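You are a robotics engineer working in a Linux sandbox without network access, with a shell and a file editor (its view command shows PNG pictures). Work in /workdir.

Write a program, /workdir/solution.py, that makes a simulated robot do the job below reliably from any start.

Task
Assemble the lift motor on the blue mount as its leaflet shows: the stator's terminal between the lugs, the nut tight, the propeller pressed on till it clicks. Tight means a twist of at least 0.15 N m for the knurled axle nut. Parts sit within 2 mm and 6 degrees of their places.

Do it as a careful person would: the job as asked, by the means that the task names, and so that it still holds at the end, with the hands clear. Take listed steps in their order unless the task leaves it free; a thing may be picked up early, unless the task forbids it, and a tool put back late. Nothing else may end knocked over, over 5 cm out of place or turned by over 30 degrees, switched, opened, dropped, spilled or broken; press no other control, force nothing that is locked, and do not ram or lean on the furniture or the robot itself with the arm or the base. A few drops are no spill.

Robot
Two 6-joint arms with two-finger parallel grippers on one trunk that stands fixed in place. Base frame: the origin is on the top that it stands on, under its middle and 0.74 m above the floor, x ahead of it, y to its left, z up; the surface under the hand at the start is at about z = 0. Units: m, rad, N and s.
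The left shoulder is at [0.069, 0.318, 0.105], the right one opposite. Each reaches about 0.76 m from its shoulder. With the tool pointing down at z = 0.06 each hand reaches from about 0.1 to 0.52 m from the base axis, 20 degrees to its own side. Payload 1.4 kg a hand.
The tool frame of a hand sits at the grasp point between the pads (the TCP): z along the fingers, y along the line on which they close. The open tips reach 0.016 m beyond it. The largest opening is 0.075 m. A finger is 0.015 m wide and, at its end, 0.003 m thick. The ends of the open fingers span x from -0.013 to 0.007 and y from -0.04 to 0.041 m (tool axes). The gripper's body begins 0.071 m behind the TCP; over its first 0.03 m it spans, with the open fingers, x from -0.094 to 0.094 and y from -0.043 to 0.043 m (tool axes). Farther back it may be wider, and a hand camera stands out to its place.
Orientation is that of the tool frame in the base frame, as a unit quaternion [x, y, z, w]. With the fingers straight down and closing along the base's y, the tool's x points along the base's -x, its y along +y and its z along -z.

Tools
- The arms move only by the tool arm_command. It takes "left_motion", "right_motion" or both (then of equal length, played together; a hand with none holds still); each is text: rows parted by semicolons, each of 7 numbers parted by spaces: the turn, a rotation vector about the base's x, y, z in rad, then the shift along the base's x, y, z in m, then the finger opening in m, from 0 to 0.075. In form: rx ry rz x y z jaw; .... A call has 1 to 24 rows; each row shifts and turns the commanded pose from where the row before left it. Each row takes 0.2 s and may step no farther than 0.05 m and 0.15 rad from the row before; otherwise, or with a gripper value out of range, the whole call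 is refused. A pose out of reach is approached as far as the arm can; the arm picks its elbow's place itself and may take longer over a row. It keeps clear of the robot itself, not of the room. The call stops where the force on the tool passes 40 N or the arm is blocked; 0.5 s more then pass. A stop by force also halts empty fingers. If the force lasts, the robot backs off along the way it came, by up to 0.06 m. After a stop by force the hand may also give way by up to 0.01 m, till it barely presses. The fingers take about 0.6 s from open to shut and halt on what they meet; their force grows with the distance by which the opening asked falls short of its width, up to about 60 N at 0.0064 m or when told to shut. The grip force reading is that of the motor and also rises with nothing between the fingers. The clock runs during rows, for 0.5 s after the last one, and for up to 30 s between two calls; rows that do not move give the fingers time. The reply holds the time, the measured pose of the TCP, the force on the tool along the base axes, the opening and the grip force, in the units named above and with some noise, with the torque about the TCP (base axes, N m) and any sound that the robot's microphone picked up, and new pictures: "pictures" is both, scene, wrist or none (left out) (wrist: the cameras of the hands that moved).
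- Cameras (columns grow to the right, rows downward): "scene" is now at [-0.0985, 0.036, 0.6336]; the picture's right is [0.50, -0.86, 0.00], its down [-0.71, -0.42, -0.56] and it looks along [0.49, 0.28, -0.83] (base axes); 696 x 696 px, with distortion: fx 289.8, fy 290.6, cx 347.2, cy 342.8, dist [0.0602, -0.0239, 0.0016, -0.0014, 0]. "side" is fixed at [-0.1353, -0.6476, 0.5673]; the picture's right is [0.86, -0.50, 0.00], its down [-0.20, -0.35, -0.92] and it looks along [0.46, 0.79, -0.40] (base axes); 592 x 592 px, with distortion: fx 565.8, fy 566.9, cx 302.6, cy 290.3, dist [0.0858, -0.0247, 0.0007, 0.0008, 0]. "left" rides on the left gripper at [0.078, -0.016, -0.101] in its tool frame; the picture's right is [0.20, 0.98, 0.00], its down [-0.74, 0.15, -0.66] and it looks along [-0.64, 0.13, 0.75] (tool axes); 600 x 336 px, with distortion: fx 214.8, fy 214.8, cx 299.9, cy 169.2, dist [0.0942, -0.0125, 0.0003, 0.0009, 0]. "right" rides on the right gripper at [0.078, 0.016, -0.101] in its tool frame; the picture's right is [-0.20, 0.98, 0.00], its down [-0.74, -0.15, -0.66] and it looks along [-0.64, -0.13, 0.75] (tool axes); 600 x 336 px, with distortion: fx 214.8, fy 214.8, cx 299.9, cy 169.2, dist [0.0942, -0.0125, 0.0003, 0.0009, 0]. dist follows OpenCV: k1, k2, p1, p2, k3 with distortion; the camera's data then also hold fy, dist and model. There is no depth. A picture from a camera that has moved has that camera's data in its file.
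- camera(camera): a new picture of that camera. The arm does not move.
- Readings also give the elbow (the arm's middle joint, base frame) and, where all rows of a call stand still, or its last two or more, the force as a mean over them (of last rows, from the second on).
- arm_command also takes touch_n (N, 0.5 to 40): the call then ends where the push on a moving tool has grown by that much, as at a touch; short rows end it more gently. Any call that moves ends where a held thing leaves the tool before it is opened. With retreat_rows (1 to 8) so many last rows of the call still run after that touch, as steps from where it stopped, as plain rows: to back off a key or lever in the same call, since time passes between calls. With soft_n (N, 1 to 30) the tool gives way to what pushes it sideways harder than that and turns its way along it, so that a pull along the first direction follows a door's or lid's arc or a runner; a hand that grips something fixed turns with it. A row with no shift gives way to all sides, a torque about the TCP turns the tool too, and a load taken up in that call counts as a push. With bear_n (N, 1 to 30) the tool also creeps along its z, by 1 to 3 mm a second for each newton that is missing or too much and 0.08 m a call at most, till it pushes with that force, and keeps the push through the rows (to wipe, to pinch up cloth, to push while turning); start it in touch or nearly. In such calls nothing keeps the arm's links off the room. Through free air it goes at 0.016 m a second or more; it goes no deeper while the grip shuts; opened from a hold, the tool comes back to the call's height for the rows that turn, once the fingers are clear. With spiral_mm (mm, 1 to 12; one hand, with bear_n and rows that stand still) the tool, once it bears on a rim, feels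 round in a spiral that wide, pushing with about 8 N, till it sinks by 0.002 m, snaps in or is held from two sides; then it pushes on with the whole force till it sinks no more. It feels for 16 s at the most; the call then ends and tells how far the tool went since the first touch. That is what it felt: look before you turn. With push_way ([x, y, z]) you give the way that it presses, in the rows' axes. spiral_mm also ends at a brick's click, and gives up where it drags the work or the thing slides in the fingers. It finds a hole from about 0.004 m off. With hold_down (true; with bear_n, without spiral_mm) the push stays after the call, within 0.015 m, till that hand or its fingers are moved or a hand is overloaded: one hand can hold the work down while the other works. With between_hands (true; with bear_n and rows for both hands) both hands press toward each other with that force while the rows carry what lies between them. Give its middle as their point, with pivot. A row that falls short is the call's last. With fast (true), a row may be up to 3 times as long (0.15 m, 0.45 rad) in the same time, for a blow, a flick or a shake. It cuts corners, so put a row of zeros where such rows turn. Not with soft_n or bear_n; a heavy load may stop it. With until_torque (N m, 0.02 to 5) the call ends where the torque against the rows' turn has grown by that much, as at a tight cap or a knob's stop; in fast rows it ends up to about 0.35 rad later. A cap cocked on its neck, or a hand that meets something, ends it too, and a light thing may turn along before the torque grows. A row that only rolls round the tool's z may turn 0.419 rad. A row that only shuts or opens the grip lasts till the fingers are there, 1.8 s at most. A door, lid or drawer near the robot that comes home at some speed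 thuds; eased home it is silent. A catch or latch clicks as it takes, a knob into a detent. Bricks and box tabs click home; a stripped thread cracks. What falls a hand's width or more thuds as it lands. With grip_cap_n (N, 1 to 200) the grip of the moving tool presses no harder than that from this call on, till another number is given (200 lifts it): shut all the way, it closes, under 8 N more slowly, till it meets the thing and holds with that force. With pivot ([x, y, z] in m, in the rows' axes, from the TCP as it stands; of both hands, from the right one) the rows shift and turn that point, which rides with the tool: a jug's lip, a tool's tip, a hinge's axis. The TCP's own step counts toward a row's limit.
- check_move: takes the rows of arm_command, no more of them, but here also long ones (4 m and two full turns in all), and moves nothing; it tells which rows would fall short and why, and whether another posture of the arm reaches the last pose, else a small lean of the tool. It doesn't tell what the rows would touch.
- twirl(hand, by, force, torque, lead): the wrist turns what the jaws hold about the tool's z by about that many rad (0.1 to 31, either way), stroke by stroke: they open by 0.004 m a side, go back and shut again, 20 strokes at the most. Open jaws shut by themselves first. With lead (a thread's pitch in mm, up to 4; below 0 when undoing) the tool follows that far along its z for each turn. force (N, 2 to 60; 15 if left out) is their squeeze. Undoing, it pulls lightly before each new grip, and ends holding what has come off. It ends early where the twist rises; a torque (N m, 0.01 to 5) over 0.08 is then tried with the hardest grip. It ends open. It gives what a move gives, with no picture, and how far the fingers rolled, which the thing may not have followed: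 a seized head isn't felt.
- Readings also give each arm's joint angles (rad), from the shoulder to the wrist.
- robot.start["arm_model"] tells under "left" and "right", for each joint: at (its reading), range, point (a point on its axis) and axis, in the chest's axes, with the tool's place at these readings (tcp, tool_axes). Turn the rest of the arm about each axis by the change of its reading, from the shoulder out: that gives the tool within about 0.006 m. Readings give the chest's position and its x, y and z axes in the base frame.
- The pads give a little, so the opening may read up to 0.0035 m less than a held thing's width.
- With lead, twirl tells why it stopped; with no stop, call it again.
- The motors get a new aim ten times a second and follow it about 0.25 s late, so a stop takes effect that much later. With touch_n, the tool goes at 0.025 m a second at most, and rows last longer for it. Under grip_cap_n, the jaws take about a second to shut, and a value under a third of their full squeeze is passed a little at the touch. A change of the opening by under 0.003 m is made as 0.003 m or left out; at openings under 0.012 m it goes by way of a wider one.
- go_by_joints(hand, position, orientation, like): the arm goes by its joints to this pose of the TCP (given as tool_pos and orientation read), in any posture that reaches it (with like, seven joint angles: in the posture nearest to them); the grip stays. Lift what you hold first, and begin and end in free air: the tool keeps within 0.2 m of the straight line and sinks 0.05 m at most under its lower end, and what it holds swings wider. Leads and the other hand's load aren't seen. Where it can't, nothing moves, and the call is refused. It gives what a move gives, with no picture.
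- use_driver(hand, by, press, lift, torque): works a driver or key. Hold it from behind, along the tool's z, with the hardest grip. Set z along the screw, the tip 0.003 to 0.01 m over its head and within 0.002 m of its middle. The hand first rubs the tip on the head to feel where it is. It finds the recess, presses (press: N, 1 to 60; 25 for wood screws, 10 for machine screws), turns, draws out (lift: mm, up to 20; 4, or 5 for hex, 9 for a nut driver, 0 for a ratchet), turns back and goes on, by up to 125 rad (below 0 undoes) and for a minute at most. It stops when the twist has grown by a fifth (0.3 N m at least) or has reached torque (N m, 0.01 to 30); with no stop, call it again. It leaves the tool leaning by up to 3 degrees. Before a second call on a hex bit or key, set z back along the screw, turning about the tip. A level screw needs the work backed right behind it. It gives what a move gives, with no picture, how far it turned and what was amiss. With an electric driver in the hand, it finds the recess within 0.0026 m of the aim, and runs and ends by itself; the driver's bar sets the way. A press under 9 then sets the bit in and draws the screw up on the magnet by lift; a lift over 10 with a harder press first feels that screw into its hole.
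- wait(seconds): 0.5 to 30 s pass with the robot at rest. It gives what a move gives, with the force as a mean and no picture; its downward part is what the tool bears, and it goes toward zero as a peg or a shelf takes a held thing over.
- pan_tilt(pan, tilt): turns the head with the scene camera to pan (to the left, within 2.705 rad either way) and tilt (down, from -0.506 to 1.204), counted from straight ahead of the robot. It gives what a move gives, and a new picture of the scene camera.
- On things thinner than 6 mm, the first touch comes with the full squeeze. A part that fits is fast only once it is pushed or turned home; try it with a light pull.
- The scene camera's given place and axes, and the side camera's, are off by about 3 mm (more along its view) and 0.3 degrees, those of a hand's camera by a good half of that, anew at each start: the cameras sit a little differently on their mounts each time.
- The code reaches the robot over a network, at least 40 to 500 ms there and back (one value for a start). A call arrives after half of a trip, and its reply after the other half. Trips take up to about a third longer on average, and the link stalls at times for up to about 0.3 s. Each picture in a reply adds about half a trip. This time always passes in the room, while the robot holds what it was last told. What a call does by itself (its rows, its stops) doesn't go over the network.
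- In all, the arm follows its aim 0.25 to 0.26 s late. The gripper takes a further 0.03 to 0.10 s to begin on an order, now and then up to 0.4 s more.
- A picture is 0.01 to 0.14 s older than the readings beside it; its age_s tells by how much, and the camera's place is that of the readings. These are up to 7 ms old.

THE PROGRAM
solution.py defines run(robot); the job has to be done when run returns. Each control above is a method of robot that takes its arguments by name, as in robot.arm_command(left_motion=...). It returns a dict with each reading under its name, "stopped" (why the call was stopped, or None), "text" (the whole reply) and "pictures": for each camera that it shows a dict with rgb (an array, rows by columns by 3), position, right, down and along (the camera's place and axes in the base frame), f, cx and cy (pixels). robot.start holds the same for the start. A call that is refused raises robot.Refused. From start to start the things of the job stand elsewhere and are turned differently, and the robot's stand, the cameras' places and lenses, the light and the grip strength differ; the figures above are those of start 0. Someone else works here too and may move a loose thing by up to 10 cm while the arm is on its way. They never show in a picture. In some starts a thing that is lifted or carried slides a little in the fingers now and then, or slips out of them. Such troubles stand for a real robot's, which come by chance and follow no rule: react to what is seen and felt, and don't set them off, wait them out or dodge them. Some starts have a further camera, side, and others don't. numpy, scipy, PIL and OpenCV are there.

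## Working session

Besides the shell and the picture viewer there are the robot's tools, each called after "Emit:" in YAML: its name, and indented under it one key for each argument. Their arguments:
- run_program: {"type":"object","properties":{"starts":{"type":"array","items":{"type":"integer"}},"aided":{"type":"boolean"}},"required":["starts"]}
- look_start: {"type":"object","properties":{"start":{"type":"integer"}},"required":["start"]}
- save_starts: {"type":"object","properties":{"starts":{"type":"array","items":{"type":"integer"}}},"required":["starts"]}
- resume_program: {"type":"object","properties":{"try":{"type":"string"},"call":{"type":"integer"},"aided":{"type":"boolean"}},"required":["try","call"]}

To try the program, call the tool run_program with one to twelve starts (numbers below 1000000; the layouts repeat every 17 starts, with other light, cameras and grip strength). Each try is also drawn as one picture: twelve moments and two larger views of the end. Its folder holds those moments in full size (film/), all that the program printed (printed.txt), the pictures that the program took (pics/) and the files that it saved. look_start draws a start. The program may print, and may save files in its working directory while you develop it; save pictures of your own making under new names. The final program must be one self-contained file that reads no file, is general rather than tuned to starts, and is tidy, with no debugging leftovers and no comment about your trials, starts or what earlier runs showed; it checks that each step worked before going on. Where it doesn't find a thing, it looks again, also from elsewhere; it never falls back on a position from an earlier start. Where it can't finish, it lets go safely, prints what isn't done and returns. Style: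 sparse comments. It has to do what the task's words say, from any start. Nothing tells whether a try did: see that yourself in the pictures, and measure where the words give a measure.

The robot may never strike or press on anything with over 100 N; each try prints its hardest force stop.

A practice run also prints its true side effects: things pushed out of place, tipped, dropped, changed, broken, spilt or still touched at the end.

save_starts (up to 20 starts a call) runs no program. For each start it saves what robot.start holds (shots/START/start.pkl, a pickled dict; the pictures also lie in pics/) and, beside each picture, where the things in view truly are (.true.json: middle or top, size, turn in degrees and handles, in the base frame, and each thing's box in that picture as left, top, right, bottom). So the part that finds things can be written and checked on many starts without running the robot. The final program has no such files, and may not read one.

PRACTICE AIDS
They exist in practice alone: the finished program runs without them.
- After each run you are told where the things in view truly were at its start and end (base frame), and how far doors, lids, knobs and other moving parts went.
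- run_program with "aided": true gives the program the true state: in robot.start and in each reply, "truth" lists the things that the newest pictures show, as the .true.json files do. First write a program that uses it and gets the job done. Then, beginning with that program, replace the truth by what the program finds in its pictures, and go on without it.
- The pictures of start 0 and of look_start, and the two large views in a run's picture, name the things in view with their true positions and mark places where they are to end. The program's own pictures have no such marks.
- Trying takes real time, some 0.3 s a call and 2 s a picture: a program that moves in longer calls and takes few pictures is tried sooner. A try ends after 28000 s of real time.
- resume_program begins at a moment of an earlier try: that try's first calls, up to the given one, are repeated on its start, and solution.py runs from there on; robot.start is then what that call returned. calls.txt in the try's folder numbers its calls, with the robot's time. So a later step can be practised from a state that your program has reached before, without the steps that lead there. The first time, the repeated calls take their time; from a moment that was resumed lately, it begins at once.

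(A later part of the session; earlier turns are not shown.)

```bash
cd /workdir/dev; cat p8_job.py
```

```text
class Job:
    PARKED = {"left": 0.95, "right": -0.35}

    def __init__(self, robot):
        self.robot = robot
        self.arms = self.left, self.right = Arm(robot, "left"), Arm(robot, "right")
        reach = np.min([norm(BENCH - arm.base[:2], axis=-1) for arm in self.arms], 0)
        self.allowed = (reach > 0.08) & (reach < 0.56) & (BENCH[..., 0] > 0.03)
        self.arm, self.mount = self.left, None
        self.done, self.things, self.pegs = [], {}, []
        self.bench, self.before, self.fallen = np.full((*BENCH.shape[:2], 3), np.nan, np.float32), {}, set()
        self.held = self.taken = self.heading = self.last_seen = None
        self.clicked = self.felt = False
        self.tries, self.random = 0, np.random.default_rng(0)

    @property
    def step(self):
        return STEPS[len(self.done)]

    @property
    def stack_top(self):
        return max([Mount.TIP] + [step.top for step in self.done])

    @property
    def unsure(self):
        """Whether only a touch can tell how deep the held part sits in the fingers."""
        return self.step.shape.plain and not self.felt

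    # Moving

    def check_hold(self):
        if self.held and self.arm.gap < 2 * self.step.shape.radius - 0.007:
            self.last_seen, self.held = self.held.moved(*self.arm.pose()), None
            self.fallen.add(self.step.shape)
            raise Mishap("it slipped out of the fingers")

    def move(self, arm, p, R, **options):
        smooth = arm.move(p, R, **options)
        self.check_hold()
        if norm(arm.pose()[0] - p) > (0.03 if smooth else 0.012) and options.get("rest", 1):
            raise Mishap(f"something held up the {arm.side} arm")

    def foot(self):
        """The middle of the held part's underside, in tool axes."""
        return self.held.top - self.held.axis * self.step.shape.height

    def cruising_height(self, arm):
        if self.held and arm is self.arm:
            return self.stack_top + 0.016 + max(self.foot()[2], 0.014)
        return self.stack_top + 0.045

    def rise(self, arm):
        p, R = arm.pose()
        if p[2] < self.cruising_height(arm) - 0.007:
            self.move(arm, np.r_[p[:2], self.cruising_height(arm)], R, step=0.015)

    def travel(self, arm, p, R):
        """Up, across and down."""
        height = self.cruising_height(arm)
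        if norm((arm.pose()[0] - p)[:2]) > 0.02:
            self.rise(arm)
            if p[2] < height - 0.007:
                self.move(arm, np.r_[p[:2], height], R)
        self.move(arm, p, R, rest=2)

    def park(self, arm, angle=None):
        angle = self.PARKED[arm.side] if angle is None else angle
        if arm is self.left:
            # A wall stands to the left of the work.
            room = max(self.robot.start["left_tool_pos"][1], self.mount.centre[1] + 0.42 if self.mount else 0)
            angle = min(angle, np.arcsin(np.clip((room - arm.base[1]) / 0.27, 0, 1)))
        p = arm.base + flat(angle) * 0.27 + UP * 0.15
        if norm(arm.pose()[0] - p) > 0.03:
            self.travel(arm, p, attitude(angle, 0.08))

    def use(self, arm):
        self.park(self.right if arm is self.left else self.left)
        self.arm = arm
        if not arm.sightings:
            self.calibrate(arm)

    def planner(self, arm, target):
        obstacles = self.pegs + spot_neighbours(self.bench)
        for shape in {step.shape for step in STEPS[len(self.done) + 1:]}:
            for place in self.things.get(shape, []):
                obstacles += footprint(shape, place)
        obstacles = [one for one in obstacles if norm(one[:2] - target.top[:2]) > 0.015]
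        return Planner(arm, self.mount, self.done, obstacles, lambda: 0.4 * self.tries * self.random.random())

    # Looking

    def hide_stack(self, view):
        ring = flat(np.linspace(0, 6, 16))
        for step in self.done:
            rim = self.mount.centre + ring * (step.shape.radius + 0.002)
            view.hide(np.r_[rim + UP * step.seat, rim + UP * step.top])
        return view

    def scene(self):
        view = View(self.robot.camera(camera="scene")["pictures"]["scene"])
        cube = np.array([(x, y, z) for x in (-1, 1) for y in (-1, 1) for z in (-1, 1)]) * 0.028
        for arm in self.arms:
            p, R, _, joints = arm.chain.links(arm.q)
            view.hide(p + hand_points(arm.gap) @ R.T)
            for one, other in zip(joints, joints[1:]):
                view.hide(np.r_[one + cube, other + cube])
        self.bench = bench_colours(self.hide_stack(view), self.bench)
        for step in STEPS[len(self.done) + 1:]:
            places = [place for score, place in spot(view, step.shape, self.allowed) if score > step.score]
            if places:
                self.things[step.shape] = places
        return view

    def overviews(self):
        """Pictures of the bench, each with less in the way or from somewhere else."""
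        yield self.scene()
        for arm in self.arms:
            self.park(arm)
        yield self.scene()
        self.park(self.left, -0.6)
        yield self.scene()
        self.park(self.left)
        for pan in (-0.2, 0.45):
            self.robot.pan_tilt(pan=pan, tilt=1.0)
            yield self.scene()
        for arm, angles in ((self.left, (0.9, 0.1, -0.7)), (self.right, (0.9, 0.2))):
            for angle in angles:
                self.park(self.right if arm is self.left else self.left)
                self.park(arm, angle)
                yield self.hide_stack(arm.look())

    def find_mount(self):
        best = 0.55
        for count, view in enumerate(self.overviews()):
            score, mount = spot_mount(view, self.allowed)
            note("mount", score, mount and mount.centre, mount and mount.yaw)
            if score > best:
                best, self.mount = score, mount
            if best > 0.78 or self.mount and count > 1:
                self.allowed &= norm(BENCH - self.mount.centre[:2], axis=-1) < 0.42
                return
        raise Trouble("the blue mount isn't in sight")

    def calibrate(self, arm):
        """Learn the arm's errors from views of the mount."""
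        outward, views = arm.outward(self.mount.centre), []
        arm.jaw = OPEN
        for roll, pitch in ((0, 0.05), (1.2, 0.1), (-1.2, 0.1), (0, 0.3), (0.6, 0.15), (-0.6, 0.15)):
            p = self.mount.centre + flat(outward + roll) * 0.015 + UP * (self.stack_top + 0.052)
            self.travel(arm, p, attitude(outward + roll, pitch))
            views.append(arm.look())
            if len(views) < 4:
                continue
            seat_camera(arm, views)
            arm.sightings, arm.errors = [], np.zeros(12)
            for view in views:
                doubt = (0.005, 0.02) if arm.sightings else (0.015, 0.08)
                if self.mount.track(arm.mask(view), *doubt):
                    arm.learn(view, self.mount.tip, view.weight)
            note("cal", arm.side, [v.support for v in views], arm.errors, arm.lens_shift)
            if len(arm.sightings) >= 4:
                return
        if len(arm.sightings) < 2:
            arm.sightings = []
            raise Mishap(f"the {arm.side} hand's camera doesn't make out the mount")

    def sight(self):
        """A hand view whose pose is measured against the mount."""
        view = self.arm.look()
        if not (self.mount.track(view, 0.004, 0.015) or self.mount.track(self.arm.mask(view), 0.01, 0.05)):
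            raise Mishap("the mount isn't in sight")
        return view

    def by_reach(self, point):
        able = [arm for arm in self.arms if norm(self.mount.centre - arm.base) < 0.49]
        if not able:
            raise Trouble("the mount is out of reach")
        return sorted(able, key=lambda arm: norm(point - arm.base))

    def hover(self, guess, rolls):
        """A hand view of a place from a safe height, or None if it is out of reach."""
        arm = self.by_reach(guess.top)[0]
        pose = self.planner(arm, guess).vantage(guess.top, self.stack_top + 0.045, rolls)
        if pose is None:
            return None
        self.use(arm)
        arm.jaw = OPEN
        self.travel(arm, *pose)
        return self.hide_stack(arm.look())

    def rolled(self, view):
        """Two more views of the same place, with the wrist rolled either way."""
        for roll in (0.8, -0.8):
            q = np.r_[view.q[:5], np.clip(view.q[5] + roll, -1.9, 1.9)]
            self.arm.follow(np.linspace(self.arm.q, q, 13)[1:], rest=2)
            yield self.hide_stack(self.arm.look())

    def inspect(self, guess):
        """Look for the part round a place."""
        step = self.step
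        for rolls in (ROLLS[::2], np.array([1.0, 1.4]), np.array([-1.0, -1.4])):
            view = self.hover(guess, rolls)
            if view is None:
                continue
            near = self.allowed & (norm(BENCH - guess.top[:2], axis=-1) < 0.16)
            for score, place in spot(view, step.shape, near)[:3]:
                found, share = step.shape.locate(view, place, 0.006, 12)
                note("inspect", score, share, found.top, found.way, true(step.shape, found))
                if score > step.score - 0.1 and share > step.share * 0.8:
                    break
            else:
                return None
            if step.shape is NUT:
                return self.triangulate(view, found)
            if step.shape is not STATOR or found.way is not None:
                return found
            guess = found
        return None

    def triangulate(self, view, found):
        """The nut's outline hardly tells its distance: cross several lines of sight."""
        lines = [(view.t, found.top)]
        for other in self.rolled(view):
            seen, share = NUT.locate(other, found, 0.003, 14)
            if share > self.step.share * 0.8:
                lines.append((other.t, seen.top))
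        if len(lines) < 2:
            return None
        across = [np.eye(3) - np.outer(top - eye, top - eye) / norm(top - eye) ** 2 for eye, top in lines]
        top = np.linalg.solve(sum(across), sum(part @ eye for part, (eye, _) in zip(across, lines)))
        note("tri", len(lines), top)
        return Place(top) if norm(top - found.top) < 0.022 else None

    def guesses(self):
        """Where the part may be: the likely places of each overview, and the doubtful ones last."""
        step, doubtful, last = self.step, [], self.last_seen
        if step.shape in self.fallen:
            for arm in self.arms:
                self.park(arm)
        elif last:
            yield last
        for view in self.overviews():
            if step.shape in self.fallen:
                near = last.top if last else self.mount.centre
                yield from spot_changes(self.before[step.shape], self.bench, step.shape, near, self.allowed)
                yield from [last] if last else []
            for score, place in spot(view, step.shape, self.allowed):
                if score > step.score:
                    yield place
                elif score > step.score - 0.14:
                    doubtful.append((score, place))
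        yield from [place for _, place in sorted(doubtful, key=lambda pair: -pair[0])[:8]]

    def find(self):
        tried = []
        for guess in self.guesses():
            if all(norm((guess.top - top)[:2]) > 0.02 for top in tried):
                tried.append(guess.top)
                if self.step.shape in self.fallen:
                    guess = self.stand_up(guess)
                found = guess and self.inspect(guess)
                if found:
                    return found
        raise Mishap("it isn't in sight")

    def over_axle(self, place):
        return norm((place.top - self.mount.centre)[:2]) < 0.006

    def on_axle(self, view, guess):
        """The part as it sits on the axle, or None."""
        shape, best = self.step.shape, (None, self.step.share * 0.6)
        if self.step.top < Mount.TIP:
            rim = self.mount.centre + flat(np.linspace(0, 6, 12)) * 0.0045
            view.hide(np.r_[rim + UP * self.step.top, rim + UP * Mount.TIP])
        for rise in (0, 0.008, 0.018):
            top = self.mount.centre + UP * (guess.top[2] + rise)
            found, share = shape.fit(view, Place(top, UP, guess.way), [0.0003, 0.0003, 0.005], 0.01, 4)
            note("axle", share, found.top - self.mount.centre, found.way, true(shape, found))
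            if share > best[1] + 0.1 * bool(best[0]) and norm((found.top - top)[:2]) < 0.002:
                best = (found, share)
        return best[0]

    def measure(self, guess, reach):
        """The part under the open hand, and the TCP as the same picture has it."""
        step, shape, arm = self.step, self.step.shape, self.arm
        if self.over_axle(guess):
            view = self.sight()
            found = self.on_axle(view, guess)
            if found is None:
                raise Mishap("it isn't on the axle")
            return found, arm.tool(view)[0]
        view = arm.look()
        found, share = shape.locate(view, guess, 0.0003 if shape is NUT else 0.008, reach)
        note("measure", share, found.top, found.axis[:2], found.way, true(shape, found))
        if share < step.share:
            raise Mishap("it isn't where it was")
        return found, arm.pose(view.q)[0]

    def regard(self, view):
        """Bring the held part's place in the fingers up to date."""
        self.check_hold()
        shape, (p, R) = self.step.shape, self.arm.tool(view)
        guess, fits = self.held.moved(p, R), []
        spreads = ([0.002, 0.001, 0.0001 if self.felt else 0.0007], [0.005, 0.002, 0.005])
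        if shape.plain:
            spreads = ([0.001, 0.0002 if shape is SPACER else 0.001, 0.0001], [0.001, 0.0005, 0.005])
        for spread, tilt, reach in zip(spreads, (0.01 if shape.plain else 0.02, 0.15), (3, 14)):
            fits.append(shape.fit(view, guess, R @ np.diag(spread) ** 2 @ R.T, tilt, reach))
        slid = fits[1][1] > fits[0][1] + 0.2 and norm(fits[1][0].top - fits[0][0].top) > 0.0015
        note(" held", fits[0][1], fits[0][0].within(p, R).top, fits[0][0].within(p, R).axis[:2], fits[1][1], fits[1][0].within(p, R).top, "SLID" * int(slid))
        found, share = fits[int(slid)]
        if share > 0.15:
            self.held = found.within(p, R)
            self.felt &= not slid
        if shape is BEARING:
            self.arm.middle = self.held.top[1]

    # Handling

    def settle(self, found, R, lift, slack, reach=8):
        """Set the open fingers `lift` above their hold on the part. Returns its place, the TCP and the miss."""
        step, arm, miss = self.step, self.arm, UP
        for count in range(8):
            found, p = self.measure(found, 8 if count else reach)
            self.last_seen = found
            last, miss, ease = miss, step.grasp(found, R) + found.axis * lift - p, min(count, 5)
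            note(" miss", miss)
            low, high = (-0.008, 0.008) if lift else (-0.002 - step.depth * ease / 20, 0.002 + ease / 3000)
            if norm(miss[:2]) < slack * (1 + ease / 4) and low < miss[2] < high:
< truncated lines 332-391 >
...         offset = (found.top - self.mount.centre) * [1, 1, 0]
            away = offset - found.way * np.clip(offset @ found.way, -0.14, 0.14)
            if norm(away) < 0.06:
                p = p + UP * 0.006
                self.move(arm, p, R, step=0.004)
                p = p + away * (0.068 / norm(away) - 1)
                self.move(arm, p, R, step=0.01)
        self.move(arm, p + UP * 0.02, R, step=0.007, rest=0)

    def upright(self):
        """The tool's axes that hold the part upright and turned as the leaflet shows."""
        R = attitude(self.heading, 0)
        R = tilted(R @ self.held.axis).T @ R
        return R if self.held.way is None else rot(UP * self.misturn(R @ self.held.way)) @ R

    def misturn(self, way):
        return wrap(self.mount.yaw + np.pi - bearing_of(way), np.pi if self.step.shape is PROPELLER else 2 * np.pi)

    def gauge(self):
        """The held part's foot from the mount's middle, and how far the arm's own figure for it is off."""
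        view = self.sight()
        self.regard(view)
        p, R = self.arm.tool(view)
        foot = p + R @ self.foot()
        note(" foot", view.support, foot - self.mount.centre, (R @ self.held.axis)[:2], true(self.step.shape, Place(foot)))
        return foot - self.mount.centre, foot - self.foot_point()

    def foot_point(self):
        p, R = self.arm.pose()
        return p + R @ self.foot()

    def carry(self, foot, **options):
        R = self.upright()
        self.move(self.arm, self.mount.centre + foot - R @ self.foot(), R, rest=2, **options)

    def aim(self, height, slack, aside=0.0):
        """Bring the held part over the axle, allowing for the arc on which the shoulder will lower it."""
        arm, fine = self.arm, slack < 0.001
        for count in range(9):
            foot, error = self.gauge()
            miss = UP * height + arm.pose()[1][:, 1] * aside - foot
            miss[2] *= not -0.0055 < miss[2] < 0.0045
            arc = arm.levers(self.foot_point())[:, 1]
            miss += fine * (arc / arc[2] - UP) * (foot[2] + miss[2] - self.step.entry)
            askew = norm(rotvec(self.upright() @ arm.pose()[1].T) * [1, 1, 1.7 * (self.held.way is not None)])
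            if fine and askew > 0.06 and count < 3 or norm(miss[:2]) > 0.006 or abs(miss[2]) > 0.01:
                self.carry(foot + miss - error, step=0.01)
            elif norm(miss) > slack * (1 + count / 10):
                arm.nudge(self.foot_point(), miss)
            else:
                return error
        raise Mishap("it doesn't come to rest over the axle")

    def sink(self, level, depth):
        """Lower the held part by the shoulder alone, till it is `depth` below `level` or stands on something."""
        arm = self.arm
        start, height = arm.q, self.foot_point()[2]
        for target in level - np.arange(0.003, depth + 0.012, 0.004):
            goal = arm.q.copy()
            goal[1] = start[1] + (target - height) / arm.levers(self.foot_point())[2, 1]
            arm.follow(np.linspace(arm.q, goal, 3)[1:], free=False)
            note(" enter", self.foot_point() - self.mount.centre - UP * level, arm.reading("ft_force") / 1000)
            if not level - depth < self.foot_point()[2] < target + 0.009:
                return

    def enter(self, error):
        """Lower the part onto its guide. Tells whether that took it."""
        step, arm, start = self.step, self.arm, self.arm.q
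        enough = 0.012 if self.unsure else min(0.006, 0.7 * (step.entry - step.release))
        self.sink(step.entry - error[2], enough)
        depth = step.entry - self.gauge()[0][2]
        if depth > enough * 0.7 and not self.unsure:
            return True
        if step.entry == Mount.TIP or self.tries:
            # It stands on the axle's end, which tells how far from the camera it really is.
            ray = self.held.top - arm.lens_t - arm.lens_shift
            self.held.top += ray * (depth - 0.0007) / (arm.pose()[1] @ ray)[2]
            self.felt = True
        arm.follow([start], rest=2, free=False)
        return False

    def place(self):
        step, arm = self.step, self.arm
        R, clear, arm.heard = self.upright(), self.stack_top + 0.016, ""
        self.travel(arm, self.mount.centre + UP * clear - R @ self.foot(), R)
        error = self.gauge()[1]
        for count in range(5):
            if self.unsure:
                self.enter(self.aim(step.entry + 0.013, 0.0015, aside=0.004))
            elif not count and step.entry < self.stack_top:
                error = self.aim(clear, 0.003)
            if not count:
                self.carry(UP * (step.entry + 0.0075) - error, step=0.008)
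            error = self.aim(step.entry + 0.007, 0.0007)
            if not self.unsure and self.enter(error):
                break
        else:
            raise Mishap("it doesn't go onto the axle")
        for extra in (0, 0.005, 0.01):
            if self.foot_point()[2] + error[2] < step.release + 0.002:
                break
            self.carry(UP * (step.release - extra) - error, step=0.006, free=False)
            note(" lower", self.foot_point() + error - self.mount.centre, arm.reading("ft_force") / 1000)
        if step.shape is PROPELLER:
            self.click()
        self.let_go()

    def click(self):
        arm = self.arm
        for force in (14, 20, 26, 32):
            arm.press(self.foot_point(), force)
            note(" press", self.foot_point() - self.mount.centre, arm.reading("ft_force") / 1000, arm.heard)
            self.check_hold()
            self.clicked = "snap" in arm.heard or "click" in arm.heard
            if self.clicked:
                return
        arm.relax()
        raise Mishap("it doesn't click")

    def release(self):
        arm, opening = self.arm, 2 * self.step.shape.radius + 0.014
        arm.relax()
        arm.grip(opening)
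        if arm.gap < opening - 0.005:
            # The fingers press on something round them: ease off, or it would hold the hand.
            arm.grip(arm.gap - 0.003)

    def let_go(self):
        self.last_seen, self.held = self.held.moved(*self.arm.pose()), None
        self.release()
        p, R = self.arm.pose()
        self.move(self.arm, np.r_[p[:2], max(self.stack_top, self.last_seen.top[2]) + 0.04], R, step=0.012)

    def put_back(self):
        """Set the held part down where it was taken, or beside its peg."""
        taken, self.heading = self.taken
        foot = taken.top - UP * self.step.shape.height
        if self.step.shape in (BEARING, SPACER):
            foot += flat(bearing_of(self.mount.centre - foot)) * 0.025
        R = attitude(self.heading, 0)
        R = tilted(R @ self.held.axis).T @ R
        self.travel(self.arm, foot + UP * 0.008 - R @ self.foot(), R)
        self.sink(foot[2], 0.02)
        self.let_go()

    def turn_over(self, middle, axis, way):
        """Take a part that has tipped over, turn it toward upright and set it down. Returns roughly where."""
        step, arm = self.step, self.arm
        self.scene()
        plan = self.planner(arm, Place(middle)).overturn(step, middle, axis, way, free_room(self.bench))
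        if plan is None:
            raise Mishap("it lies out of reach")
        (p, R), (spot, turned) = plan
        arm.jaw = step.opening - 0.011 * (step.shape is PROPELLER)
        self.travel(arm, p - R[:, 2] * 0.015 + UP * 0.022, R)
        # The arm's errors are different when the hand leans far.
        view = arm.look()
        score, seen, _ = match_pose([view], step.shape, middle, [axis], 0.018)
        if score > 0.7 * step.likeness:
            ray = (middle - view.t) / norm(middle - view.t)
            p = p + np.cross(ray, np.cross(seen - middle, ray))
        note("again", score, p - plan[0][0])
        arm.move(p, R, step=0.008, rest=2, free=False)
        note("reach", arm.pose()[0] - p, (arm.look(), true(step.shape, Place(middle)))[1], middle)
        arm.relax()
        arm.grip(0)
        note("grip", arm.gap)
        if arm.gap < 1.4 * step.shape.radius:
            raise Mishap("the fingers didn't close on it")
        self.move(arm, p + UP * 0.025, R, step=0.008, rest=0)
        height = self.cruising_height(arm) + max(step.shape.radius - 0.015, 0)
        self.move(arm, np.r_[p[:2], height], attitude(heading_of(R), 0.1))
        self.move(arm, np.r_[spot[:2], height], attitude(heading_of(turned), 0))
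        self.move(arm, spot + UP * 0.035, turned)
        self.last_seen = Place(spot)
        note("carried", arm.gap, (arm.look(), true(step.shape, Place(spot)))[1])
        if arm.gap < step.shape.radius:
            raise Mishap("it slipped out of the fingers")
        arm.move(spot - UP * 0.007, turned, step=0.006, rest=2, free=False)
        note("down", arm.pose()[0] - spot, arm.reading("ft_force") / 1000)
        self.release()
        self.move(arm, spot + UP * 0.045, turned, step=0.012)
        return self.last_seen

    def stand_up(self, guess):
        """Look at a part that may have tipped over, and turn it till it stands. Returns where, or None."""
        shape = self.step.shape
        for _ in range(7):
            view = self.hover(guess, ROLLS[3:-3:2])
            if view is None:
                return None
            score, middle, axis, way = how_it_lies([view, *self.rolled(view)], shape, guess.top)
            note("lies", score, middle, np.degrees(np.arccos(np.clip(axis[2], -1, 1))), np.degrees(bearing_of(axis)), true(shape, Place(middle)))
            if score < self.step.likeness:
                return None
            if shape in REVERSIBLE and axis[2] < 0:
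                axis = -axis
            moved, guess = norm((middle - guess.top)[:2]), Place(middle + UP * shape.height / 2)
            if moved < 0.024:
                if axis[2] > 0.96:
                    return guess
                guess = self.turn_over(middle, axis, way)
        raise Mishap("it doesn't stay upright")

    def tighten(self, nut):
        """Screw the nut down stroke by stroke, until it has stood the twist twice in a row."""
        step, arm, swing, stops = self.step, self.left, 1.1, 0
        self.use(arm)
        R = attitude(arm.outward(nut.top) + swing, 0)
        nut = self.straddle(nut, R)[0]
        for _ in range(32):
            low = nut.top[2] < step.top + 0.003
            arm.grip(0)
            if not self.grips():
                raise Mishap("the fingers didn't close on it")
            p, turned = arm.pose()
            arm.move(p - UP * 0.0005, rot(-2 * swing * UP) @ turned, twist=0.04 if low else 0.13, free=False,
                     until_torque=0.22)
            stops = stops + 1 if low and "torque" in str(arm.reply["stopped"]) else 0
            note("stroke", nut.top - self.mount.centre, arm.q[5], arm.reading("moment")[2], arm.reading("ft_force") / 1000, stops)
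            self.release()
            if stops > 1:
                return self.rise(arm)
            self.move(arm, p, R, rest=2)
            nut = self.settle(nut, R, 0, 0.003)[0]
        raise Mishap("it doesn't come tight")

    def examine(self):
        """The part on the axle, or None if it isn't there."""
        step, seen = self.step, self.last_seen
        if not seen or norm((seen.top - self.mount.centre)[:2]) > 0.012:
            return None
        arm, sighted = self.arm, False
        above = self.mount.centre + UP * max(self.cruising_height(arm), step.top + 0.04)
        for count, roll in enumerate((0, 0, 0.8, -0.8)):
            if count or norm((arm.pose()[0] - above)[:2]) > 0.02:
                heading = arm.outward(above) + roll
                self.travel(arm, above - flat(arm.outward(above)) * 0.01 * count, attitude(heading, 0.1))
            with suppress(Mishap):
                found, sighted = self.on_axle(self.sight(), Place(UP * step.top, UP, seen.way)), True
                if found:
                    return found
        if not sighted:
            raise Mishap("the mount isn't in sight")
        return None

    def fit(self):
        """Work on the present step, from wherever it was left, until the part is seen in its place."""
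        step = self.step
        if self.held and self.tries % 3 == 2:
            self.put_back()
        for _ in range(3):
            if not self.held:
                found = self.examine()
                if found and step.shape is NUT and found.top[2] < step.release + NUT.height + 0.002:
                    return self.tighten(found)
                if found and (self.clicked if step.shape is PROPELLER else found.top[2] < step.top + 0.003):
                    if found.way is None or abs(self.misturn(found.way)) < 0.08:
                        return
                self.take(found or self.find())
                if self.clicked:
                    self.carry(self.foot_point() - self.mount.centre, free=False)
                    self.let_go()
                    continue
                self.lift()
            self.place()
        raise Mishap("it doesn't sit in its place")

    def recover(self):
        self.arm.relax()
        with suppress(Mishap):
            self.check_hold()
        if not self.held and self.arm.gap < self.step.opening - 0.004:
            self.arm.grip(self.step.opening)
        self.rise(self.arm)

    def assemble(self):
        self.find_mount()
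        for arm in self.by_reach(self.mount.centre):
            with suppress(Mishap):
                self.use(arm)
        for step in STEPS:
            self.last_seen = None
            self.before.setdefault(step.shape, self.bench)
            for self.tries in range(10):
                try:
                    note("==", step.shape.name, self.tries)
                    if self.tries > 2:
                        self.fallen.add(step.shape)
                    if self.tries:
                        self.recover()
                    self.fit()
                    break
                except Mishap as mishap:
                    note("MISHAP", mishap)
                    reason = mishap
            else:
                raise Trouble(f"{step.shape.name}: {reason}")
            self.done.append(step)

    def withdraw(self):
        """Leave the hands empty and clear of the work."""
        with suppress(Mishap, self.robot.Refused):
            if self.held:
                self.put_back()
        for arm in self.arms:
            with suppress(Mishap, self.robot.Refused):
                if self.held and arm is self.arm:
                    self.let_go()
                self.park(arm)


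def run(robot):
    robot = Spy(robot)  # debug
    job = Job(robot)
    JOB[:] = [job]  # debug
    try:
        job.assemble()
        print("The lift motor is assembled.")
    except (Trouble, Mishap, robot.Refused) as trouble:
        print(f"Not done: {', '.join(step.shape.name for step in STEPS[len(job.done):])} ({trouble}).")
    finally:  # debug
        dump(robot)  # debug
    job.withdraw()
```

```bash
cd /workdir/dev; sed -n 328,395p p8_job.py; cat p5_part.py
```

```text
            last, miss, ease = miss, step.grasp(found, R) + found.axis * lift - p, min(count, 5)
            note(" miss", miss)
            low, high = (-0.008, 0.008) if lift else (-0.002 - step.depth * ease / 20, 0.002 + ease / 3000)
            if norm(miss[:2]) < slack * (1 + ease / 4) and low < miss[2] < high:
                return found, p, miss
            if norm(miss - last) < 0.3 * norm(last) and miss[2] < 0.001 and not self.over_axle(found):
                # The fingertips stand on something.
                if miss[2] < -0.006:
                    break
                arm.nudge(arm.pose()[0], miss * [1, 1, 0] + UP * 0.004)
            elif norm(miss) > 0.007:
                self.move(arm, arm.pose()[0] + miss, R, step=0.01, rest=2)
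            else:
                arm.nudge(arm.pose()[0], miss)
        self.pegs += [[*(p + R @ finger[0])[:2], 0.003, p[2] - 0.008] for finger in fingers(arm.gap)]
        raise Mishap("the fingers don't get round it")

    def straddle(self, guess, R):
        """Bring the open fingers down round the part. Returns its place, also in tool axes."""
        step, arm = self.step, self.arm
        arm.jaw, lift = step.opening, step.depth + 0.012
        self.travel(arm, step.grasp(guess, R) + guess.axis * lift, R)
        found, _, miss = self.settle(guess, R, lift, 0.003, 18)
        R = tilted(found.axis) @ tilted(guess.axis).T @ R
        self.move(arm, arm.pose()[0] + miss - found.axis * lift, R, step=0.01, rest=2)
        found, p, _ = self.settle(found, R, 0, 0.0015)
        return found, found.within(p, arm.pose()[1])

    def grips(self):
        return abs(self.arm.gap - 2 * self.step.shape.radius + 0.0015) < 0.0027

    def take(self, found):
        step, shape = self.step, self.step.shape
        self.last_seen = found
        for arm in self.by_reach(found.top):
            plan = self.planner(arm, found).transfer(step, found)
            if plan:
                break
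        else:
            raise Mishap("neither hand reaches it")
        self.use(arm)
        R, self.heading = plan
        found, held = self.straddle(found, R)
        arm.grip(0)
        note("grip", arm.gap)
        if not self.grips():
            raise Mishap("the fingers didn't close on it")
        held.top[1] = arm.middle
        self.held, self.felt = held, self.over_axle(found)
        if not self.over_axle(found):
            self.taken = found, heading_of(R)
        if shape in (BEARING, SPACER):
            self.pegs.append([*found.top[:2], 0.007, 0.024])
        self.regard(arm.look())

    def lift(self):
        arm, found = self.arm, self.last_seen
        if self.step.shape in (BEARING, SPACER):
            # Pulled straight off its peg, it can take the light board along.
            arm.wiggle(0.012)
        p, R = arm.pose()
        if self.step.shape is PROPELLER and not self.over_axle(found):
            # A blade may lie under the mount's flange.
            offset = (found.top - self.mount.centre) * [1, 1, 0]
            away = offset - found.way * np.clip(offset @ found.way, -0.14, 0.14)
            if norm(away) < 0.06:
                p = p + UP * 0.006
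                self.move(arm, p, R, step=0.004)


class Place:
    """Where a part is: the middle of its top, its axis, and the way its terminal or blades point."""

    def __init__(self, top, axis=UP, way=None):
        self.top, self.axis, self.way = top, axis, way

    def moved(self, p, R):
        return Place(p + R @ self.top, R @ self.axis, None if self.way is None else R @ self.way)

    def within(self, p, R):
        return self.moved(-R.T @ p, R.T)


def around(axis, angles):
    """Directions square to a nearly upright axis, by their bearings."""
    return flat(angles) @ tilted(axis).T


class Shape:
    """A turned part, known by the circles on which a colour ends.

    A circle is (colour, radius, depth below the top, +1 if the colour lies inside it or -1,
    and the arc that shows, in degrees from the side that faces the camera).
    tilt: how far it may lean where it lies. plain: its outline is too weak to tell its distance.
    """

    def __init__(self, name, radius, height, contrast, circles, tilt=0.01, plain=False):
        self.name, self.radius, self.height, self.contrast, self.circles = name, radius, height, contrast, circles
        self.tilt, self.plain = tilt, plain

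    def edges(self, eye, top, axis):
        near = np.cross(np.cross(axis, eye - top), axis)
        near /= norm(near)
        for colour, radius, depth, sign, (first, last) in self.circles:
            angles = np.radians(np.linspace(first, last, max(3, int((last - first) * (radius + 0.004) * 7))))
            angles = np.r_[angles, -angles]
            ways = np.outer(np.cos(angles), near) + np.outer(np.sin(angles), np.cross(axis, near))
            yield colour, ways * radius - axis * depth, np.cross(axis, ways), ways * sign

    def align(self, view, top, axis, reach):
        """The place, across the line of sight, where the circles match best."""
        shifts = np.stack(np.meshgrid(*[np.arange(-reach, reach + 1)] * 2), -1).reshape(-1, 1, 2)
        score, count = 0, 0
        for colour, points, tangents, outwards in self.edges(view.t, top, axis):
            uv, across = normals(view, top + points[::2], tangents[::2], outwards[::2])
            fall = contrast(tint(view, colour), uv - 1.5 * across + shifts, uv + 1.5 * across + shifts)
            score, count = score + np.arcsinh(fall / self.contrast).sum(1), count + len(uv)
        ray = view.rays(view.project(top) + shifts[score.argmax()])[0]
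        return view.t + ray * ((top - view.t) @ axis) / (ray @ axis)

    def direction(self, view, top, axis, guess):
        return None

    def fit(self, view, guess, spread, tilt, reach):
        """The part's place and the share of its circles seen, from a guess good to `spread` and `tilt`."""
        top, axis = guess.top, guess.axis
        sides = np.linalg.svd(axis[None])[2][1:]
        scale = np.linalg.cholesky(spread) if np.ndim(spread) == 2 else np.diag(spread)
        x = np.r_[np.linalg.solve(scale, self.align(view, top, axis, reach) - top), 0, 0, 0]
        for reach in (3, 2, 1.5):
            turn, rows, count = rot(x[3:5] @ sides), [], 0
            for colour, points, tangents, outwards in self.edges(view.t, top + scale @ x[:3], turn @ axis):
                uv, across = normals(view, top + scale @ x[:3] + points, tangents, outwards)
                found, fall = seek_edges(tint(view, colour), uv, across, reach)
                shown = view.shows(uv)
                rows.append(np.c_[points @ turn, found, across][shown & (fall > self.contrast / 2)])
                count += shown.sum()
            rows = np.concatenate(rows)

            def residuals(x):
                uv = view.project(top + scale @ x[:3] + rows[:, :3] @ rot(x[3:5] @ sides).T)
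                return ((uv - rows[:, 3:5]) * rows[:, 5:]).sum(1) + x[5]

            x, information, r = refine(residuals, x, np.zeros(6), [1, 1, 1, tilt, tilt, 0.2], reach / 2.5)
        view.debug = (rows, r, information, x)
        top, axis = top + scale @ x[:3], rot(x[3:5] @ sides) @ axis
        angle = self.direction(view, top, axis, None if guess.way is None else bearing_of(tilted(axis).T @ guess.way))
        place = Place(top, axis, None if angle is None else around(axis, angle))
        return place, (np.abs(r) < 0.6).sum() / max(count, 12)

    def locate(self, view, guess, rise, reach):
        """Like fit, for a part that lies loose and whose height is good to `rise`."""
        return self.fit(view, guess, [0.01, 0.01, rise], self.tilt, reach)


class Nut(Shape):
    def locate(self, view, guess, rise, reach):
        """Its steel can be as grey as what it lies on, so its dark bore counts too."""
        found, share = super().locate(view, guess, rise, reach)
        ring = flat(np.linspace(0, 6, 12))
        bore, top = (sample(tint(view, "light"), view.project(found.top + ring * r)) for r in (0.0015, 0.008))
        return found, share + 0.5 * (0.6 - bore.mean() / (np.percentile(top, 20) + 1e-3))


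class Stator(Shape):
    ANGLES = np.radians(np.arange(0, 360, 2))

    def terminal(self, view, top, axis):
        """Roughly which way the terminal points, or None if it doesn't show."""
        points = around(axis, self.ANGLES)[:, None] * np.linspace(0.031, 0.038, 4)[:, None] - axis * 0.020
        sight = view.t - top - points
        rises = np.linspace(0, 0.020, 6)[:, None, None, None]
        passes = norm(np.cross(points + sight * rises / (sight @ axis)[..., None], axis), axis=-1).min(0)
        uv = view.project(top + points)
        orange = sample(tint(view, "yellow"), uv) > 0.25 * sample(tint(view, "light"), uv) + 0.08
        share = (orange & (passes > 0.027) & view.shows(uv)).mean(1)
        window = uniform_filter1d(share, 11, mode="wrap")
        if window.max() < 0.4:
            return None
        offsets = wrap(self.ANGLES - self.ANGLES[window.argmax()])
        return self.ANGLES[window.argmax()] + np.average(offsets, weights=share * (np.abs(offsets) < 0.3))

    def direction(self, view, top, axis, guess):
        """The bearing of the tooth that carries the terminal."""
        seen = self.terminal(view, top, axis)
        guess = guess if seen is None else seen
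        if guess is None:
            return None
        points = around(axis, self.ANGLES)[:, None] * np.array([[0.022], [0.0232]]) - axis * 0.0018
        copper = sample(tint(view, "red"), view.project(top + points)).mean(1)
        copper -= uniform_filter1d(copper, 15, mode="wrap")
        facing = np.maximum(np.cos(self.ANGLES - bearing_of(view.t - top)), 0) ** 2
        return guess + wrap(np.angle((copper * facing) @ np.exp(12j * self.ANGLES)) / 12 - guess, np.pi / 6)


class Propeller(Shape):
    """Known by the dark outline of its spinner."""
    DEPTHS = np.r_[0.022 * np.linspace(0.1, 1, 30) ** 2, np.linspace(0.024, 0.034, 6)]
    RADII = 0.0186 * (1 - (1 - np.minimum(DEPTHS / 0.022, 1)) ** 2) ** 0.6
    PROFILE = np.array([RADII, DEPTHS, np.arctan(np.gradient(RADII, DEPTHS))])

    def edges(self, eye, top, axis):
        yield from super().edges(eye, top, axis)
        near = np.cross(np.cross(axis, eye - top), axis)
        radius, depth, slope = self.PROFILE
        cosine = (radius - np.tan(slope) * ((eye - top) @ axis + depth)) / norm(near)
        keep = np.tile(np.abs(cosine) < 1, 2)
        angles = np.outer([1, -1], np.arccos(np.clip(cosine, -1, 1))).ravel()[keep, None]
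        radius, depth, slope = np.tile(self.PROFILE, 2)[:, keep, None]
        ways = (np.cos(angles) * near + np.sin(angles) * np.cross(axis, near)) / norm(near)
        points, outwards = ways * radius - axis * depth, ways * np.cos(slope) + axis * np.sin(slope)
        yield "dark", points, np.cross(outwards, top + points - eye), outwards

    def direction(self, view, top, axis, guess):
        """The bearing of the blades."""
        angles = guess + np.radians(np.arange(-30, 30.1, 0.5))
        along, across = np.meshgrid(np.outer([1, -1], np.linspace(0.045, 0.125, 12)), np.linspace(-1, 1, 9))
        across = across * np.interp(np.abs(along), [0.045, 0.07, 0.13], [0.017, 0.018, 0.008])
        points = (around(axis, angles)[:, None] * along.reshape(-1, 1)
                  + around(axis, angles + np.pi / 2)[:, None] * across.reshape(-1, 1))
        uv = view.project(top - axis * 0.028 + points)
        shown = view.shows(uv)
        dark = (shown * sample(tint(view, "dark"), uv)).sum(1) - 0.9 * 10
        dark /= shown.sum(1) + 10
        if np.ptp(dark) < 0.1:
            return guess
        return np.average(angles, weights=np.maximum(dark - dark.max() + 0.2 * np.ptp(dark), 0))


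WHOLE = (5, 175)
BEARING = Shape("bearing", 0.011, 0.007, 0.12, [("red", 0.00928, 0, 1, WHOLE), ("red", 0.00583, 0.00018, -1, WHOLE)])
SPACER = Shape("spacer", 0.007, 0.010, 0.10, [("brass", 0.00665, 0, 1, (95, 175)), ("brass", 0.0064, 0.01, 1, (5, 80)),
                                              ("brass", 0.00645, 0.005, 1, (84, 90))], plain=True)
STATOR = Stator("stator", 0.025, 0.022, 0.12, [("green", 0.02014, 0.0009, 1, WHOLE), ("light", 0.0174, 0, -1, WHOLE)])
BELL = Shape("bell", 0.029, 0.028, 0.12, [("red", 0.02926, 0.005, 1, (100, 175)), ("red", 0.02914, 0.0089, 1, (5, 75)),
                                          ("red", 0.0089, 0, -1, WHOLE)], tilt=0.12)
NUT = Nut("nut", 0.013, 0.019, 0.16, [("any", 0.00385, 0, -1, WHOLE), ("any", 0.0124, 0, 1, WHOLE),
                                      ("any", 0.0124, 0.0135, 1, (5, 70))], plain=True)
PROPELLER = Propeller("propeller", 0.019, 0.040, 0.14, [("dark", 0.0187, 0.040, 1, (5, 75))])
```

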